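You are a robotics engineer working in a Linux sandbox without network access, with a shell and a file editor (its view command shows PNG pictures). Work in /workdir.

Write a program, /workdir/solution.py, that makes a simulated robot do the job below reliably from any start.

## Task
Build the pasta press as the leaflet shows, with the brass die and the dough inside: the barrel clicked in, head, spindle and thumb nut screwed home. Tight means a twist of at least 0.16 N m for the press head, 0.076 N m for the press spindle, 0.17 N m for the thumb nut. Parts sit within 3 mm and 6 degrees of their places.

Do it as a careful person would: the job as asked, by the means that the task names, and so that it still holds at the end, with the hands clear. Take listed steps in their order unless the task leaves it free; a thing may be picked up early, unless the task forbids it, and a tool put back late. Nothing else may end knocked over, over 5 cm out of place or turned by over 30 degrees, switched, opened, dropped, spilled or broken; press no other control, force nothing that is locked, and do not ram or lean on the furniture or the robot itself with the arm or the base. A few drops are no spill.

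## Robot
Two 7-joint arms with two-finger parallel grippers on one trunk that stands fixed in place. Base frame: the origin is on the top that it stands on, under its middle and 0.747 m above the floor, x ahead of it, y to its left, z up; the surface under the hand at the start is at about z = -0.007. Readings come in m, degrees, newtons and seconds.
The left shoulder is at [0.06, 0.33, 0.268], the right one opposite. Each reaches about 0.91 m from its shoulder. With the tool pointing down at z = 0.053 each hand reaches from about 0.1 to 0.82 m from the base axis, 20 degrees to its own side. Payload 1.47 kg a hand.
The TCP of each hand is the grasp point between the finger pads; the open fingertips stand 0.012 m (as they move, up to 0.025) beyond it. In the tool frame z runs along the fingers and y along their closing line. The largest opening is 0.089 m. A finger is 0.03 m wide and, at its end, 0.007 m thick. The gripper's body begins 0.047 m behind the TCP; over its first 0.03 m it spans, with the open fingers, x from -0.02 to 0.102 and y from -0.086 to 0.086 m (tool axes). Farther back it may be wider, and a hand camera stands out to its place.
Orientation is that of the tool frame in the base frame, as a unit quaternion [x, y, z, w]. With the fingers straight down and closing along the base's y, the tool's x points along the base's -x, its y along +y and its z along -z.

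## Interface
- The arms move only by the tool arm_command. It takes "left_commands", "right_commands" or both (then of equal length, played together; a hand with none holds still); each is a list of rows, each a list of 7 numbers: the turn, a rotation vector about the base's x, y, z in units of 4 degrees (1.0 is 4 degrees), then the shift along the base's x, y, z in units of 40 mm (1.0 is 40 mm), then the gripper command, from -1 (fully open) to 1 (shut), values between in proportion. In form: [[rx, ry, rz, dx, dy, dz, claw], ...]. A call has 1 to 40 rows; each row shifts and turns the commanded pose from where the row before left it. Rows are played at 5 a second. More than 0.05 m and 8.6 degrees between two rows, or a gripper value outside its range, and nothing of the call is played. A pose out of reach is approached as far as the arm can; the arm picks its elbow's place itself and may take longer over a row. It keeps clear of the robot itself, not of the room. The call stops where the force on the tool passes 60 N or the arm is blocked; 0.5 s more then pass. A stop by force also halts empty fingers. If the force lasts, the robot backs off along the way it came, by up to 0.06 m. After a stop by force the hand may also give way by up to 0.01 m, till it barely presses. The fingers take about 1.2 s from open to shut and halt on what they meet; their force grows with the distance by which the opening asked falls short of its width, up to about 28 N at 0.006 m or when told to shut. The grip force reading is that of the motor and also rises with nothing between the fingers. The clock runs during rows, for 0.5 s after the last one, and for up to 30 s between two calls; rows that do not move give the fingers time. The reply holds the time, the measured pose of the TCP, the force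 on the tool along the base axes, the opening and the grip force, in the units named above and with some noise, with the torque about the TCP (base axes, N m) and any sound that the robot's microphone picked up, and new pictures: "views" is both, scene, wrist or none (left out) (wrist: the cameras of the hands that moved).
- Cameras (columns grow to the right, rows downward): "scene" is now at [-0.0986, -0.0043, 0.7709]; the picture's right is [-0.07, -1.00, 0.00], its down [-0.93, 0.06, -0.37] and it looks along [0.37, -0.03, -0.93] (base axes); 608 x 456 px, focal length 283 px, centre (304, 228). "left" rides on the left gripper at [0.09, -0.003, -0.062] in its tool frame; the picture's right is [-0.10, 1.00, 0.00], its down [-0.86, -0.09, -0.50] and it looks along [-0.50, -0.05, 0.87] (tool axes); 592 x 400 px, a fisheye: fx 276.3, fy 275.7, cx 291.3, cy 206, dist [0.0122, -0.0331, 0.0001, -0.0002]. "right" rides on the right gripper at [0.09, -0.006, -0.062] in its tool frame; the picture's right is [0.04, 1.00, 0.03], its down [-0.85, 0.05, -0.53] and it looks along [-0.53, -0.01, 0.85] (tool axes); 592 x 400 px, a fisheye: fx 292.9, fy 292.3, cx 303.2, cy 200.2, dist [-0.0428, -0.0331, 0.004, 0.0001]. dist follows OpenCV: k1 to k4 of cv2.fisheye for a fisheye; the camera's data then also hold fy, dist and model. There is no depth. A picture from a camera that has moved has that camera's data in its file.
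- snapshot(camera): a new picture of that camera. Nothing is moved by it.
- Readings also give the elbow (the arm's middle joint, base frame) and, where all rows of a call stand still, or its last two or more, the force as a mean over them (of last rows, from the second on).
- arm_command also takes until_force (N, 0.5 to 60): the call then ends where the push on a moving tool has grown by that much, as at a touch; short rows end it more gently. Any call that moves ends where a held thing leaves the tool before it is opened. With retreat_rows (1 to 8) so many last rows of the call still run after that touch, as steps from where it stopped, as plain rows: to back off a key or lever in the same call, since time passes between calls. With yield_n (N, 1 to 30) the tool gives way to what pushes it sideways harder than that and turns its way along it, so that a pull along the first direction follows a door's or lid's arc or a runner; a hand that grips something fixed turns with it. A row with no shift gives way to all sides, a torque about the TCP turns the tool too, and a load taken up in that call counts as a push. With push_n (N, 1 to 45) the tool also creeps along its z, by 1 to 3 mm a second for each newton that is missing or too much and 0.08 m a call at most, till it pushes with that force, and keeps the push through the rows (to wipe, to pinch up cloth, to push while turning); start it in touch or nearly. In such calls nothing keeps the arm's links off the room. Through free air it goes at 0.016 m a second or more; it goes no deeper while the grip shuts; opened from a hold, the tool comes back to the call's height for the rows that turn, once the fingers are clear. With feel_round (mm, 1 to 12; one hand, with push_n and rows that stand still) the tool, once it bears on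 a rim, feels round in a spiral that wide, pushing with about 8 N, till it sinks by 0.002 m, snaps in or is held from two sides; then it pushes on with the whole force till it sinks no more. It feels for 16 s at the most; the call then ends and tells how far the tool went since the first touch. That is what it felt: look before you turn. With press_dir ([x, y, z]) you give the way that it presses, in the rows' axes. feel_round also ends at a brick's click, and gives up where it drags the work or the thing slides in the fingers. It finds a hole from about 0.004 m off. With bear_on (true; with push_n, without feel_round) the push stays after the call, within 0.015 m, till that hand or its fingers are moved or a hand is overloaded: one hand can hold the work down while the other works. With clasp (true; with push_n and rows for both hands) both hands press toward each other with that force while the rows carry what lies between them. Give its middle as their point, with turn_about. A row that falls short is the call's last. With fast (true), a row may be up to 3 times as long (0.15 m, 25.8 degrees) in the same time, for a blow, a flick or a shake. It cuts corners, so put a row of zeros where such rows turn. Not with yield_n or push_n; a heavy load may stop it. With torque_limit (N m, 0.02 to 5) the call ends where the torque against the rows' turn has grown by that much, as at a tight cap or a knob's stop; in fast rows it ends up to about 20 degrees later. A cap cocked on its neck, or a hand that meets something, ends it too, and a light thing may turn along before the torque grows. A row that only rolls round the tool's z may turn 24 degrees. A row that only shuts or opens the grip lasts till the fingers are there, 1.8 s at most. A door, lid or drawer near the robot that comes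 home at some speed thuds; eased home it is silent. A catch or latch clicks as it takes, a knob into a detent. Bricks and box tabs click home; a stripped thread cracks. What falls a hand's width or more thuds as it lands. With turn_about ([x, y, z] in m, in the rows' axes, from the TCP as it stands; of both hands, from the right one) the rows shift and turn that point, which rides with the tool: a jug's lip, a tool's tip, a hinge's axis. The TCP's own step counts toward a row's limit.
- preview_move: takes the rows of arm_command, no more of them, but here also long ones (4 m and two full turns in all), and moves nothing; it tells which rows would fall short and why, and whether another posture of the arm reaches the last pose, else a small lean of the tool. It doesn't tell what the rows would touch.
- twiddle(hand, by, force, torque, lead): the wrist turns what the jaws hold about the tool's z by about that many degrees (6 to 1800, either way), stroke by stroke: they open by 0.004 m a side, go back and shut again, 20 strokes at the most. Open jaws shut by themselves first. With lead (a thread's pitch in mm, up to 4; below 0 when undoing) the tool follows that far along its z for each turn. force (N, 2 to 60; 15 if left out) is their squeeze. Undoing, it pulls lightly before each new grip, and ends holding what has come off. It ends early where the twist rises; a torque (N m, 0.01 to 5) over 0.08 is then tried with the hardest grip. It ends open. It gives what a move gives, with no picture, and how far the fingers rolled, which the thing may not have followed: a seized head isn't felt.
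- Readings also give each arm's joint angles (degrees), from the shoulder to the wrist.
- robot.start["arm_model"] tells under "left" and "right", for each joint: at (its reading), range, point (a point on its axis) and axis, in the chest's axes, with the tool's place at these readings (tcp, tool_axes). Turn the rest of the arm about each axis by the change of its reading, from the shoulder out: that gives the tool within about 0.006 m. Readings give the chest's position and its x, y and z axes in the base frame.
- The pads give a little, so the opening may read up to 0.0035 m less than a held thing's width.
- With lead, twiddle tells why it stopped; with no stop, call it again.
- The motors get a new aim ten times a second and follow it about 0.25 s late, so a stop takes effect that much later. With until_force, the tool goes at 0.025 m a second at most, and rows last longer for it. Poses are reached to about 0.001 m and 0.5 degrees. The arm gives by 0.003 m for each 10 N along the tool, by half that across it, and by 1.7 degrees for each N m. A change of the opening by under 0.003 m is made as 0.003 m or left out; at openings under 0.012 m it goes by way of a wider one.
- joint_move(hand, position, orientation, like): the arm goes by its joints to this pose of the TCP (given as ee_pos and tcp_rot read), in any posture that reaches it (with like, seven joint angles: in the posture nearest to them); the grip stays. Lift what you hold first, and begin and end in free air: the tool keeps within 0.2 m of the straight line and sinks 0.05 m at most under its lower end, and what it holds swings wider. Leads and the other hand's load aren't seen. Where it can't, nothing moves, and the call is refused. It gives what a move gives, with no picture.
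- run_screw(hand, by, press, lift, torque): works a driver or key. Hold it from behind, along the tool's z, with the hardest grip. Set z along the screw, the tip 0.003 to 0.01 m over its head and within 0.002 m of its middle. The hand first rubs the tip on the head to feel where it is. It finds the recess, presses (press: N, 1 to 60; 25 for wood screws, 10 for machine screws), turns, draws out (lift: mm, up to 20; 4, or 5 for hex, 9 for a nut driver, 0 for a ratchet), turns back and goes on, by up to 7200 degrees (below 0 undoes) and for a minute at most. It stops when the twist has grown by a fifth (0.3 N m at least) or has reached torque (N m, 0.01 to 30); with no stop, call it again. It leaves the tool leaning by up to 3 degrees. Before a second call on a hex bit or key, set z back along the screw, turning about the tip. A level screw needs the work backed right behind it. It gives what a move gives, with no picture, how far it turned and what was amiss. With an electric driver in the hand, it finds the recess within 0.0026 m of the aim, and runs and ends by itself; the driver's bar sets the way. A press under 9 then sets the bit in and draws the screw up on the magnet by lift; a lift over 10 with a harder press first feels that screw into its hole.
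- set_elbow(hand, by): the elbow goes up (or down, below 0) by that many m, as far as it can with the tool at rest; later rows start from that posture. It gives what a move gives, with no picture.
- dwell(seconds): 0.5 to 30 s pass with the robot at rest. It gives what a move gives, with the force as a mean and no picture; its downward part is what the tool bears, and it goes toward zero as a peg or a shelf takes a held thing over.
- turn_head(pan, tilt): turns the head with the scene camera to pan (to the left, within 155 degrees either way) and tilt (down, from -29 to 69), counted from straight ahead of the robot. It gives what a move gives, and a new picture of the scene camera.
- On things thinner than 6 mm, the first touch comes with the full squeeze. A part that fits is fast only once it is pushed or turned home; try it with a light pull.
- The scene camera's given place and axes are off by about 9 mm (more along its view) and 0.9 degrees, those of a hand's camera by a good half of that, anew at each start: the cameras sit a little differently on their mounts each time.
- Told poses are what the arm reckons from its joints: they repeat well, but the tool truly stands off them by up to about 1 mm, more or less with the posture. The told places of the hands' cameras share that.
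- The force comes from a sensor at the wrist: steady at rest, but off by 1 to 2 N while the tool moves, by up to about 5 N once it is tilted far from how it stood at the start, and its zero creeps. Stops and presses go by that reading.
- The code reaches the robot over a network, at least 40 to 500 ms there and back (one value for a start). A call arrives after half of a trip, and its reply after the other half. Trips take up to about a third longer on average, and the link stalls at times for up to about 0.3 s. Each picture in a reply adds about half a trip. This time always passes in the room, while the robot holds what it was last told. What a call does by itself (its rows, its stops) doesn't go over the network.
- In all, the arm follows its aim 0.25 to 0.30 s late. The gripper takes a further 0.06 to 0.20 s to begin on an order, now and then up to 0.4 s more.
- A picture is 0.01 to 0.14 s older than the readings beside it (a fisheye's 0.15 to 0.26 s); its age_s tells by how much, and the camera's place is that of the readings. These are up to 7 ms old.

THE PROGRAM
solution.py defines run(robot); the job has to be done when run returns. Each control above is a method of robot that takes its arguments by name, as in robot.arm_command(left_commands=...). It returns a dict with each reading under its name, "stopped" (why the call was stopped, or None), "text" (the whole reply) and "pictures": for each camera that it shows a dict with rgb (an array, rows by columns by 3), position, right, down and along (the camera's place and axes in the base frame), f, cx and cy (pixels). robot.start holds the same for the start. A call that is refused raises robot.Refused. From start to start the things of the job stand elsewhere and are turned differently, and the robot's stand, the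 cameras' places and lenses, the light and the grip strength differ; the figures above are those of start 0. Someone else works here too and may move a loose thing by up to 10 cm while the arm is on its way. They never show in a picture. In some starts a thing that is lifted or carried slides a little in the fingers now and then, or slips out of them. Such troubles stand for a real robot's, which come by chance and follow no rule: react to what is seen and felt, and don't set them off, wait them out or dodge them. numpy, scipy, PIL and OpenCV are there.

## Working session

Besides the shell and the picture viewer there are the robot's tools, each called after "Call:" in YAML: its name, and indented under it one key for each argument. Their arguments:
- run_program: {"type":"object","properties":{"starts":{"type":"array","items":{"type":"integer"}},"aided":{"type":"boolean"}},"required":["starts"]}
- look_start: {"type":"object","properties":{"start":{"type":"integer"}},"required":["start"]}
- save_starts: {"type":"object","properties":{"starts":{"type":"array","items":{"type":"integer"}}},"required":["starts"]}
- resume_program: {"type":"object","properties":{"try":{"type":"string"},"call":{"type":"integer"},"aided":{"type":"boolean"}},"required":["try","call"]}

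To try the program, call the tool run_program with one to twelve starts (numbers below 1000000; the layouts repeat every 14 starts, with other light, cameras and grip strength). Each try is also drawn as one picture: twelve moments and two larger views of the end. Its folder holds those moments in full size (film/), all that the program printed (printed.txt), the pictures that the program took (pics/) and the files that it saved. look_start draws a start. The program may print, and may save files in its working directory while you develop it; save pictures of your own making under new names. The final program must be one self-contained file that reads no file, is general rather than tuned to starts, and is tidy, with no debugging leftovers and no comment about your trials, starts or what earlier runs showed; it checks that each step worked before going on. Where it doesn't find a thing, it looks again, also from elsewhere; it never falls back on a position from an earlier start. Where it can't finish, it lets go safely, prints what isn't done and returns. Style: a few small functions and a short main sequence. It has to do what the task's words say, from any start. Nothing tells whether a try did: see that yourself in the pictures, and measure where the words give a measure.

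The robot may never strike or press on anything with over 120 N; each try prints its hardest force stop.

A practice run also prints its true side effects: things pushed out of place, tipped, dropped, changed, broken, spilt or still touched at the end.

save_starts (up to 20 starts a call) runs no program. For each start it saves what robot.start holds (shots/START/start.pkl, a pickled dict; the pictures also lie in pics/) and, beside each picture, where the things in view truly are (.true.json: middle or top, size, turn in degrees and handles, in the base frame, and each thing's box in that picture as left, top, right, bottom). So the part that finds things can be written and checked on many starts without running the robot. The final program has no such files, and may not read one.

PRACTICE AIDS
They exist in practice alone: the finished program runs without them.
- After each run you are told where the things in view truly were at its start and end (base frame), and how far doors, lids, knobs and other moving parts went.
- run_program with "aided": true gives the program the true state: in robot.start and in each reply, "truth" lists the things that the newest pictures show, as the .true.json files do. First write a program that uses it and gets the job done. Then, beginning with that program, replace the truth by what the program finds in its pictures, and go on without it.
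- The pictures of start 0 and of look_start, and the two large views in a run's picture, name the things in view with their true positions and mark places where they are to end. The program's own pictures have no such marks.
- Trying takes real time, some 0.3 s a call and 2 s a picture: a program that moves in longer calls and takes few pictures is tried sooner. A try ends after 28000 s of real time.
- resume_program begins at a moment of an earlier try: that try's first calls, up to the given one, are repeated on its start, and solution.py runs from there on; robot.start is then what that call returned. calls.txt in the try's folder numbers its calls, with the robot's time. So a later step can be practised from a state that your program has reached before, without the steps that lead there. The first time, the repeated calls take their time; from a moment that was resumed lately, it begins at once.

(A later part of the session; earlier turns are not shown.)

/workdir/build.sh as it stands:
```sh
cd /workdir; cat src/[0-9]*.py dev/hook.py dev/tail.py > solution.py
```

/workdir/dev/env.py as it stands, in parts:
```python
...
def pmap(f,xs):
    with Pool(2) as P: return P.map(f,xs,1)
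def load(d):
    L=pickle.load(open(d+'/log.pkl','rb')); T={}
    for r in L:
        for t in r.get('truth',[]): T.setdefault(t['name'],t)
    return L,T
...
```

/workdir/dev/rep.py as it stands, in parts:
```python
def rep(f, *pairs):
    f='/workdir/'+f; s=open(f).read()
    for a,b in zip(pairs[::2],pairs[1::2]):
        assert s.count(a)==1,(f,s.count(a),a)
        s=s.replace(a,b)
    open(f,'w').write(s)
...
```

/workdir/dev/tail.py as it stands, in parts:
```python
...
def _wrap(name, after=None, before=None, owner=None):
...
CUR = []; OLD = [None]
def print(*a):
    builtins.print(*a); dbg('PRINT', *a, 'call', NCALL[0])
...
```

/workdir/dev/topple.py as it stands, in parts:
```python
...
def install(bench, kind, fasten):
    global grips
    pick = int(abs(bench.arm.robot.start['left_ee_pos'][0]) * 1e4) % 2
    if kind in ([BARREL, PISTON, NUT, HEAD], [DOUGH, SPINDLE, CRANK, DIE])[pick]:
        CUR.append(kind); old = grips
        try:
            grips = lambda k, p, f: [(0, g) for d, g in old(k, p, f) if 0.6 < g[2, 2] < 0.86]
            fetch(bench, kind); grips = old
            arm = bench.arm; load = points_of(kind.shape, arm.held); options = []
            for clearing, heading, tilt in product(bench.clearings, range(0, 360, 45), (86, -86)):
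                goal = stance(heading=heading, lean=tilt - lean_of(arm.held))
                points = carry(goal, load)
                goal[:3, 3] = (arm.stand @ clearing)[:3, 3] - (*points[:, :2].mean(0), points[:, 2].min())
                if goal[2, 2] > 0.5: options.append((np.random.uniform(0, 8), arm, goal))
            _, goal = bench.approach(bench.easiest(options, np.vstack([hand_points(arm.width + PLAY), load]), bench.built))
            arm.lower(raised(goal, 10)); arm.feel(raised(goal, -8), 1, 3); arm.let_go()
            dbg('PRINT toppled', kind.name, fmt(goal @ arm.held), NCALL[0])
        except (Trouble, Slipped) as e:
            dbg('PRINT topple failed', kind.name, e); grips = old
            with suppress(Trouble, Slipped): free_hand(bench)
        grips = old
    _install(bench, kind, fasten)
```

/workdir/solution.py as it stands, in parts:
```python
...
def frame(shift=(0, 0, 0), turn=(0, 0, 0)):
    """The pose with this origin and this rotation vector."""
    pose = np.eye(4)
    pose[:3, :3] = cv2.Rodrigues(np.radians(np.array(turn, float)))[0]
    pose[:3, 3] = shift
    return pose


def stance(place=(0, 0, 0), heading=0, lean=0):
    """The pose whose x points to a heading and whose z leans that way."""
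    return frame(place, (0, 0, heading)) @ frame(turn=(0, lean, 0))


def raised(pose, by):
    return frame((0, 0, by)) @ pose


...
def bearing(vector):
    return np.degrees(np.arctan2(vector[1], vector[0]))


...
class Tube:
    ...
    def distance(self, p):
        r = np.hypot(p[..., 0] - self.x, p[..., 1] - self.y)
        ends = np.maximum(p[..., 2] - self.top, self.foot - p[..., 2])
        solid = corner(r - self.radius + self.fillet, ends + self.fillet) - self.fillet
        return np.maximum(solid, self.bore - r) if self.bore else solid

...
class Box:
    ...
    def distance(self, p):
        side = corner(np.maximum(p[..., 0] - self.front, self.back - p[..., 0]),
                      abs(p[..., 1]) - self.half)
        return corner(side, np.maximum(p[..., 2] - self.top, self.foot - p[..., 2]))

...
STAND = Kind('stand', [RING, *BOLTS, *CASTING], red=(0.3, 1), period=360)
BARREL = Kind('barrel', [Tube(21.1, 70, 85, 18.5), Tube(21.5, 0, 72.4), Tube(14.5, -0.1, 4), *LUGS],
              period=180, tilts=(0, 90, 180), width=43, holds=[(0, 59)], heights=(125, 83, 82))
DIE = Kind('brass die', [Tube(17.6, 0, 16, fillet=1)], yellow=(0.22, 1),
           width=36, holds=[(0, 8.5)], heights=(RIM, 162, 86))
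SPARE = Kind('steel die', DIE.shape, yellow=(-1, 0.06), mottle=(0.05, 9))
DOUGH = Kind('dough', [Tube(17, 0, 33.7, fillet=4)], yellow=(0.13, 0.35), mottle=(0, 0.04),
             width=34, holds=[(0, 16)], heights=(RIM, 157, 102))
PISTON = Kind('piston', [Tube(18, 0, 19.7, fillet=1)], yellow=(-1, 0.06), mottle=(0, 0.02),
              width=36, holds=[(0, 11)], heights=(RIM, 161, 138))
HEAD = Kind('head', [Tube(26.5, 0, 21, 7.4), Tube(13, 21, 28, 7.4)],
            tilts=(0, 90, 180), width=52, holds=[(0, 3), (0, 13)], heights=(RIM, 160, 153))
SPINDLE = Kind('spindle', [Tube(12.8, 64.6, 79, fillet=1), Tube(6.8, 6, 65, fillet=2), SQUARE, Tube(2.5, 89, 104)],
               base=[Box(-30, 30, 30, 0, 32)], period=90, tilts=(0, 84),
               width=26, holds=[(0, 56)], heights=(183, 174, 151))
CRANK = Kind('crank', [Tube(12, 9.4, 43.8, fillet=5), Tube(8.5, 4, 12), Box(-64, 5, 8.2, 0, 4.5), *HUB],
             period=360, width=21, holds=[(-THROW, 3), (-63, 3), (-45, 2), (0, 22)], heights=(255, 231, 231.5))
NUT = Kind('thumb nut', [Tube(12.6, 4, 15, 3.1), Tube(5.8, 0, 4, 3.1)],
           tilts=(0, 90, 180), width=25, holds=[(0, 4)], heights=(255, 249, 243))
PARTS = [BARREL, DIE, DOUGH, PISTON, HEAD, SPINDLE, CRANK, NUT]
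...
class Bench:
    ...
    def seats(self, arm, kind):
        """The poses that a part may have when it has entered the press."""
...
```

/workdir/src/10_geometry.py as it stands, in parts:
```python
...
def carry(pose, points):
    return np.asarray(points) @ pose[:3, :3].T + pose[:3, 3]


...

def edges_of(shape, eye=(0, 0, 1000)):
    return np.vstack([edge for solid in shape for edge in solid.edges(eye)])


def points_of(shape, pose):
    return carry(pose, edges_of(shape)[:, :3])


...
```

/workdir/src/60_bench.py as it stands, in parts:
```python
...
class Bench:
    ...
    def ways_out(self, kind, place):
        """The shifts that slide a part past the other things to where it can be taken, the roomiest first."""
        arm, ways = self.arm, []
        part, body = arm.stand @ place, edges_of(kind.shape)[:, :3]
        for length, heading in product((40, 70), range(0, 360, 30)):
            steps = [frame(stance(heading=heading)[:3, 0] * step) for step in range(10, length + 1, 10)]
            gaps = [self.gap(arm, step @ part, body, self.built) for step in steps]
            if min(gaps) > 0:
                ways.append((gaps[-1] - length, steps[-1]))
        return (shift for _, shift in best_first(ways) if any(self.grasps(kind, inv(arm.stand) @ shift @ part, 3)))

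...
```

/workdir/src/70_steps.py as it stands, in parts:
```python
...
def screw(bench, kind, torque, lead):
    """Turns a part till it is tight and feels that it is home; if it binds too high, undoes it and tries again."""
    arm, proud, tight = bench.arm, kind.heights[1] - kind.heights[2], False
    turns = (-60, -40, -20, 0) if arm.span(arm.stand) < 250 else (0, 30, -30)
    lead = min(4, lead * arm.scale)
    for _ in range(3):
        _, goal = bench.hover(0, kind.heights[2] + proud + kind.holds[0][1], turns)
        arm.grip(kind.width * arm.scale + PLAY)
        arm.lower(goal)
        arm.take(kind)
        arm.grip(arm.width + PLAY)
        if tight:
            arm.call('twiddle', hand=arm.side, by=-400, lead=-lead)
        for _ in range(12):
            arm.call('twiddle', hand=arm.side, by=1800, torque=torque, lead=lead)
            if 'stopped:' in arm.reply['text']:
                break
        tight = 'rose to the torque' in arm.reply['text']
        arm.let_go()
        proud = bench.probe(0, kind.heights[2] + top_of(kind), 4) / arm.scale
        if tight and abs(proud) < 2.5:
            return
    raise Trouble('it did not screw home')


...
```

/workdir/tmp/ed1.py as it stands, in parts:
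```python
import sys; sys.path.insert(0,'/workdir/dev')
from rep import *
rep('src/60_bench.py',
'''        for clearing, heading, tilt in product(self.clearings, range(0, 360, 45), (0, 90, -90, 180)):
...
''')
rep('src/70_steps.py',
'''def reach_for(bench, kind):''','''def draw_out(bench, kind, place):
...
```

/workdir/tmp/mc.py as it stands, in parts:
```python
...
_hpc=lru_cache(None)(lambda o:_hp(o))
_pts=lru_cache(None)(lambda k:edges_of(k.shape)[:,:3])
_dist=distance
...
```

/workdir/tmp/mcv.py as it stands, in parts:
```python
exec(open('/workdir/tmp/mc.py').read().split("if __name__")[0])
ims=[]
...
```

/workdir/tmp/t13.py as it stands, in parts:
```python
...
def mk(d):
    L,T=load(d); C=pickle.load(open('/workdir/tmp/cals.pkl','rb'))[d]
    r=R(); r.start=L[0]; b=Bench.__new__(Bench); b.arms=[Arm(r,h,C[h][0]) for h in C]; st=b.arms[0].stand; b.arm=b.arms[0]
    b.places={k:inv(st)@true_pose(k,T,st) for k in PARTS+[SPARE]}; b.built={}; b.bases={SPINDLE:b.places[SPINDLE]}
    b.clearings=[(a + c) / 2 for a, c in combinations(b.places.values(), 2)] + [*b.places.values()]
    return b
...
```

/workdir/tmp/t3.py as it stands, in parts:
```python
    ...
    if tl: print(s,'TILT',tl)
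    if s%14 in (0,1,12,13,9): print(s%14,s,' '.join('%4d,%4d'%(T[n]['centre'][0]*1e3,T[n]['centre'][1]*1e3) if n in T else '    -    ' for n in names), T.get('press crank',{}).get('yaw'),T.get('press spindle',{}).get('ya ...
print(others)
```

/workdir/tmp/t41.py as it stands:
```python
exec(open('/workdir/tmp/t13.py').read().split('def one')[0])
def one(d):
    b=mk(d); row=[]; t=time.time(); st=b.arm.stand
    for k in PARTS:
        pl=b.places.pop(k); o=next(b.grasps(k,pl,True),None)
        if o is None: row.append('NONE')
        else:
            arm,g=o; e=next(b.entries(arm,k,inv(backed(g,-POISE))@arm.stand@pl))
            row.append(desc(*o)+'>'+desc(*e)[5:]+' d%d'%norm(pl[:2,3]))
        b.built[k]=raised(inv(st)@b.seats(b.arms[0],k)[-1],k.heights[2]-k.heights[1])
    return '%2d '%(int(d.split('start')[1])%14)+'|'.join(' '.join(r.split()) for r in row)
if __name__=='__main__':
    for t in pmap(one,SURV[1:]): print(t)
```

View /workdir/tmp/v.png

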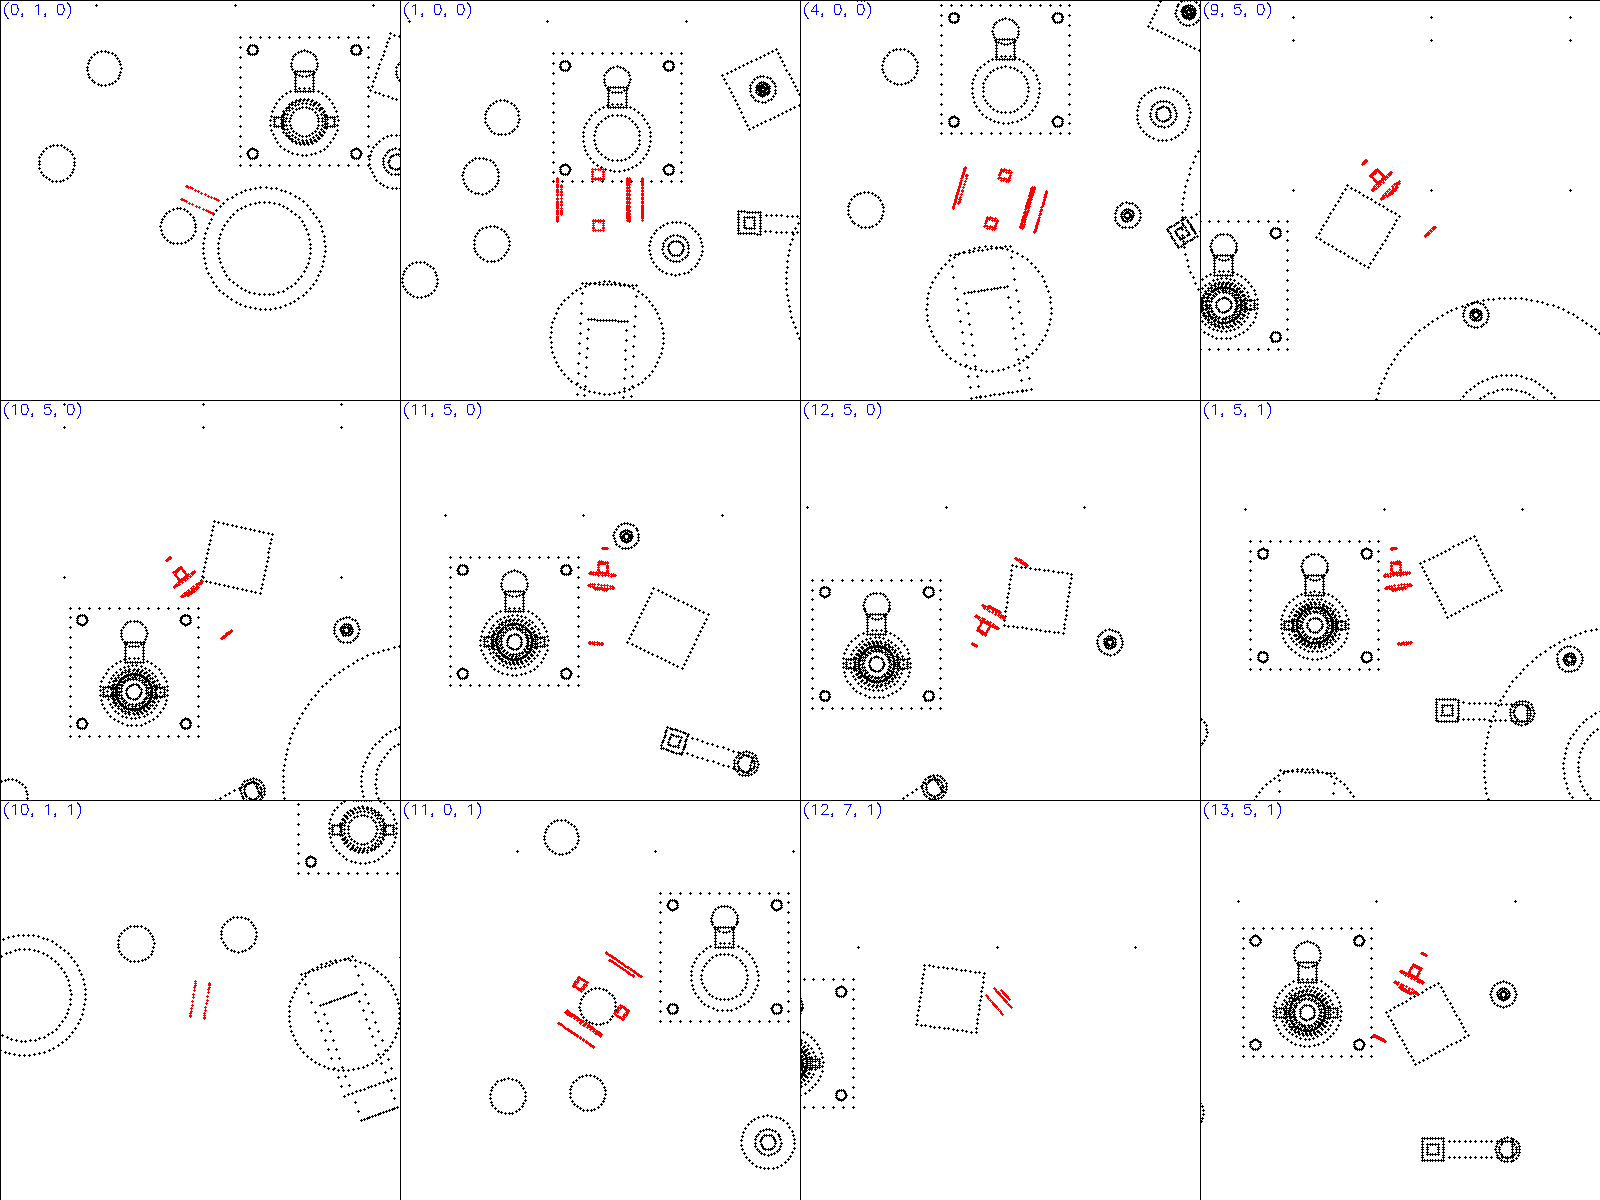

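```bash
cd /workdir && cat > tmp/ed2.py <<'EOF'
import sys; sys.path.insert(0,'/workdir/dev')
from rep import *
rep('src/10_geometry.py','def edges_of(shape, eye=(0, 0, 1000)):','def edges_of(shape, eye):',
'''def points_of(shape, pose):
    return carry(pose, edges_of(shape)[:, :3])''','''def points_of(shape, pose=np.eye(4)):
    return carry(pose, np.vstack([edges_of(shape, eye)[:, :3] for eye in 1000 * np.eye(3)]))''')
rep('src/60_bench.py','edges_of(kind.shape)[:, :3]','points_of(kind.shape)','product((40, 70), range','product((40, 70, 100), range')
rep('src/70_steps.py','abs(proud) < 2.5','abs(proud) < 2.8')
rep('tmp/mc.py','edges_of(k.shape)[:,:3]','points_of(k.shape)')
EOF
python tmp/ed2.py; sed -e "s/            dbg('PRINT toppled', kind.name, fmt(goal @ arm.held), NCALL\[0\])/&\n            if bench.inspect(kind, inv(arm.stand) @ goal @ arm.held): draw_out(bench, kind, bench.places.pop(kind))/" dev/topple.py > dev/topple2.py
cat >> dev/tail.py <<'EOF'
_wrap('rub', owner=Arm, before=lambda arm, g, f: dbg('PRINT rub', CUR[-1].name, fmt(arm.pose), 'by', (g - arm.pose)[:2, 3], 'call', NCALL[0]))
EOF
(time OMP_NUM_THREADS=1 timeout 560 python tmp/t41.py) 2>&1 | cut -c1-220
```

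```text
 6 r160 18 16 e 2> 48 16 e 7 d126|r211 38 8 e 2> 7 8 e 0 d270|r249 9 0 e 0> 7 0 e 0 d207|r232 11 0 e 0> 7 0 e 0 d250|r174 -51 24 e 9> -13 24 e 2 d100|r236 -9 0 e 0> -42 0 e 0 d115|r212 17 8 e 1> -12 8 e 1 d249|r319 -93 0
 9 l304 104 0 e 0> 76 0 e 0 d108|l154 21 24 e 3> -13 24 e 1 d242|l277 9 0 e 0> -3 0 e 0 d116|l226 44 0 e 0> -3 0 e 0 d141|r259 -90 0 e 0> 4 0 e 0 d125|r257 -4 0 e 0> 4 0 e 0 d153|r197 15 8 e 1> -5 8 e 0 d225|r142 -15 24 
 2 l314 110 0 e 0> -75 0 e 0 d100|l150 2 24 e 0> -5 24 e 0 d240|l278 -20 0 e 0> -5 0 e 0 d179|l196 -3 8 e 0> -5 8 e 0 d214|r194 -29 16 e 3> 0 16 e 0 d142|r260 1 0 e 0> -9 0 e 0 d158|r159 -18 16 e 2> -22 16 e 1 d202|r119 
 3 l285 109 0 e 0> 66 0 e 0 d110|l137 24 24 e 4> 6 24 e 0 d249|l325 -26 0 e 0> -13 0 e 0 d252|l183 -12 16 e 1> 6 16 e 0 d234|r186 62 16 e 8> -11 16 e 0 d155|r270 0 0 e 0> -10 0 e 0 d137|r166 9 16 e 1> -11 16 e 0 d250|r18
 4 l321 58 0 e 0> 24 0 e 0 d102|l313 131 0 e 0> 4 0 e 0 d108|l342 -18 0 e 0> 4 0 e 0 d180|l173 0 16 e 0> 4 16 e 0 d280|r196 -33 8 e 2> 11 8 e 0 d159|r239 0 0 e 0> -8 0 e 0 d198|r137 29 24 e 5> -9 24 e 0 d261|r202 -11 8 e
 7 l309 128 0 e 0> -51 0 e 0 d88|l157 9 24 e 1> 8 24 e 0 d244|l284 -23 0 e 0> -1 0 e 0 d218|l188 2 16 e 0> 8 16 e 0 d216|r192 -24 8 e 1> -3 8 e 0 d146|r267 5 0 e 0> -3 0 e 0 d183|r188 48 16 e 6> 45 16 e 3 d215|r192 -5 16
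11 l395 94 0 e 0> 48 0 e 0 d119|l145 -12 24 e 2> 9 24 e 0 d281|l272 113 0 e 0> -1 0 e 0 d103|l221 -34 8 e 2> -11 8 e 0 d246|l351 -65 16 e 4> 9 16 e 0 d72|r222 -7 0 e 0> -12 0 e 0 d144|r171 -12 16 e 1> -23 16 e 1 d215|r30
12 l453 -25 0 e 0> -61 0 e 0 d120|l397 -54 0 e 0> 8 0 e 0 d262|l261 -136 0 e17> -1 0 e 0 d127|l289 -108 0 e 4> -11 0 e 0 d122|l518 -47 0 e 0> 8 0 e 0 d141|l510 1 0 e 0> -11 0 e 0 d181|l548 12 0 e 0> 8 0 e 0 d225|l449 18 
13 r193 36 8 e 2> 46 8 e 3 d113|r282 27 0 e 0> 6 0 e 0 d279|r266 17 0 e 0> 6 0 e 0 d207|r186 -5 16 e 0> 6 16 e 0 d223|r222 41 8 e 2> 6 8 e 0 d149|r257 2 0 e 0> 6 0 e 0 d126|r134 3 24 e 0> -14 24 e 2 d219|r293 -24 0 e 0> 
 0 r426 -11 0 e 0> -25 0 e 0 d115|l159 1 16 e 0> -3 16 e 0 d228|l297 -30 0 e 0> -13 0 e 0 d249|l301 -6 0 e 0> -13 0 e 0 d149|r209 -139 -8 e 2> -5 -8 e 0 d119|r272 3 0 e 0> 4 0 e 0 d155|r170 -2 16 e 0> -5 16 e 0 d242|r150
 8 l286 15 0 e 0> 3 0 e 0 d120|l159 -10 16 e 1> 3 16 e 0 d265|l393 -22 0 e 0> 3 0 e 0 d222|l146 12 24 e 2> -6 24 e 0 d253|r182 -36 16 e 5> -1 16 e 0 d139|r307 -1 0 e 0> 8 0 e 0 d169|r220 -160 0 e 0> -10 0 e 0 d154|r189 1
 1 l344 0 0 e27> -29 0 e 4 d104|l419 57 0 e 0> 0 0 e 2 d247|l236 -47 0 e39> 10 0 e 2 d214|l380 22 0 e14> 0 0 e 2 d130|l582 14 0 e13> 10 0 e 3 d170|l555 3 0 e12> 10 0 e 0 d154|l619 20 0 e13> 10 0 e 0 d261|l480 -12 0 e 2> 
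 5 l324 26 0 e25> 19 0 e 5 d122|l454 -57 0 e 0> -10 0 e 3 d256|l181 -28 16 e42> 80 16 e 4 d254|l282 -23 0 e35> 0 0 e 3 d194|l552 61 0 e12> 9 0 e 3 d122|l548 4 0 e12> 0 0 e 0 d173|l561 87 0 e 0> 9 0 e 0 d136|l635 7 0 e12>
10 l365 -121 0 e39> 40 0 e 1 d104|l497 -40 0 e 0> -9 0 e 0 d250|l295 -35 0 e47> -9 0 e 0 d185|l411 49 8 e10> 50 8 e 7 d208|l567 -29 0 e27> 0 0 e 0 d109|l579 2 0 e 0> 10 0 e 7 d120|l663 43 -8 e26> 100 -8 e 0 d242|l634 56 

real	4m47.515s
user	9m9.555s
sys	0m0.316s
```

```bash
cd /workdir && cat tmp/t41.py; sed -i 's#^exec(open(./workdir/tmp/t13.py.*#exec(open("/workdir/tmp/mc.py").read().split("TILT=")[0])#' tmp/t41.py; (time OMP_NUM_THREADS=1 timeout 560 python tmp/t41.py > tmp/t41.txt) 2>&1 | grep real; grep -c NONE tmp/t41.txt; awk -F'|' '{print substr($1,1,2), $7 "|" $8}' tmp/t41.txt
```

```text
exec(open('/workdir/tmp/t13.py').read().split('def one')[0])
def one(d):
    b=mk(d); row=[]; t=time.time(); st=b.arm.stand
    for k in PARTS:
        pl=b.places.pop(k); o=next(b.grasps(k,pl,True),None)
        if o is None: row.append('NONE')
        else:
            arm,g=o; e=next(b.entries(arm,k,inv(backed(g,-POISE))@arm.stand@pl))
            row.append(desc(*o)+'>'+desc(*e)[5:]+' d%d'%norm(pl[:2,3]))
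        b.built[k]=raised(inv(st)@b.seats(b.arms[0],k)[-1],k.heights[2]-k.heights[1])
    return '%2d '%(int(d.split('start')[1])%14)+'|'.join(' '.join(r.split()) for r in row)
if __name__=='__main__':
    for t in pmap(one,SURV[1:]): print(t)
real	2m48.050s
0
 6 r212 17 8 e 1> -12 8 e 1 d249|r319 -93 0 e 0> 17 0 e 0 d212
 9 r197 15 8 e 1> -5 8 e 0 d225|r142 -15 24 e 3> -5 24 e 0 d257
 2 r159 -18 16 e 2> -22 16 e 1 d202|r119 8 32 e 2> 0 32 e 0 d236
 3 r166 9 16 e 1> -11 16 e 0 d250|r185 41 16 e 5> 0 16 e 0 d252
 4 r137 29 24 e 5> -9 24 e 0 d261|r202 -11 8 e 0> 1 8 e 0 d174
 7 r188 48 16 e 6> 45 16 e 3 d215|r192 -5 16 e 0> -3 16 e 0 d200
11 r171 -12 16 e 1> -23 16 e 1 d215|r305 139 0 e 0> 7 0 e 0 d211
12 l548 12 0 e 0> 8 0 e 0 d225|l449 18 0 e 0> -1 0 e 0 d130
13 r134 3 24 e 0> -14 24 e 2 d219|r293 -4 0 e 0> -13 0 e 0 d251
 0 r170 -2 16 e 0> -5 16 e 0 d242|r150 3 24 e 0> 4 24 e 0 d252
 8 r220 -160 0 e 0> -10 0 e 0 d154|r189 133 -16 e 6> 7 -16 e 1 d221
 1 l619 20 0 e13> 10 0 e 0 d261|l480 -12 0 e 2> 10 0 e 4 d153
 5 l561 87 0 e 0> 9 0 e 0 d136|l635 7 0 e12> -10 0 e 2 d234
10 l663 43 -8 e26> 100 -8 e 0 d242|l634 56 0 e 0> 10 0 e11 d196
```

```bash
cd /workdir && python - <<'EOF'
import pickle
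S=[]
for s in (1002,1005,111):
    L=pickle.load(open(f'runs/042_start{s}/log.pkl','rb')); S.append(round(float(sum(L[0]['left_ee_pos'])+sum(L[0]['right_ee_pos'])),4))
print(S)
t=open('dev/topple2.py').read()
t=t.replace("    if kind in ([","    st = bench.arm.robot.start\n    if round(float(sum(st['left_ee_pos']) + sum(st['right_ee_pos'])), 4) not in %r and kind in (["%S)
open('dev/topple3.py','w').write(t)
EOF
sh build.sh; cat dev/topple3.py >> solution.py; python -c "import ast;ast.parse(open('solution.py').read())"
cat > tmp/mcl.py <<'EOF'
exec(open('/workdir/tmp/mc.py').read().split("if __name__")[0])
ALL=[mk(d) for d in SURV[1:]]
def fam(b): return 'B' if b.arm.stand[0,3]>400 else 'C' if b.arm.stand[1,3]<-250 else 'A'
def setup(li,ki,seed):
    b=mk(SURV[1+li]); b.barred=[]; st=b.arm.stand; rng=np.random.default_rng([li,seed]); sib=[o for o in ALL if fam(o)==fam(b)]
    b.places={}; b.bases={}; far=st@frame((150,0,0)); arm=b.arms[0]
    for k in [SPINDLE,CRANK,BARREL,HEAD,DIE,SPARE,DOUGH,PISTON,NUT]:
        while True:
            o=sib[rng.integers(len(sib))]; p=stance((*(o.places[k][:2,3]+rng.normal(0,12,2)),0),bearing(o.places[k][:,0])+rng.normal(0,10))
            P=points_of([*k.shape,*k.base],p); W=carry(st,P)
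            if min([distance(s,carry(inv(q),P)).min() for q,s in [(np.eye(4),STAND.shape)]+[(q,[*j.shape,*j.base]) for j,q in b.places.items()]])>15 and min(norm(W[:,:2]-c,axis=1).min() for c in [(0,0),(60,330),(60,-330)])>80: break
        b.places[k]=p
        if k.base: b.bases[k]=p
    b.clearings=[(a + c) / 2 for a, c in combinations(b.places.values(), 2)] + [*b.places.values()]
    for k in PARTS[:ki]:
        b.places.pop(k); s=b.seats(b.arms[0],k); b.built[k]=raised(inv(st)@s[rng.integers(len(s))],k.heights[2]-k.heights[1])
    k=PARTS[ki]; return b,k,0,b.places.pop(k)
if __name__=='__main__':
    jobs=eval(sys.argv[1]); pmap(one,jobs)
EOF
(OMP_NUM_THREADS=1 nohup python tmp/mcl.py "[(l,k,s) for s in range(5) for l in range(14) for k in range(8)]" > tmp/mcl1.txt 2>&1 &) ; sleep 60; cat tmp/mcl1.txt | head -5
```

```text
[1.9102, 1.7735, 0.4773]
(0, 0, 0)|6|barrel|0|[25, 101]|g8 ok|2
(0, 1, 0)|6|brass die|0|[-135, 244]|g8 ok|2
(0, 2, 0)|6|dough|0|[45, 199]|g0 ok|1
(0, 3, 0)|6|piston|0|[-24, 232]|g0 ok|1
(0, 5, 0)|6|spindle|0|[60, -122]|g0 ok|1
```

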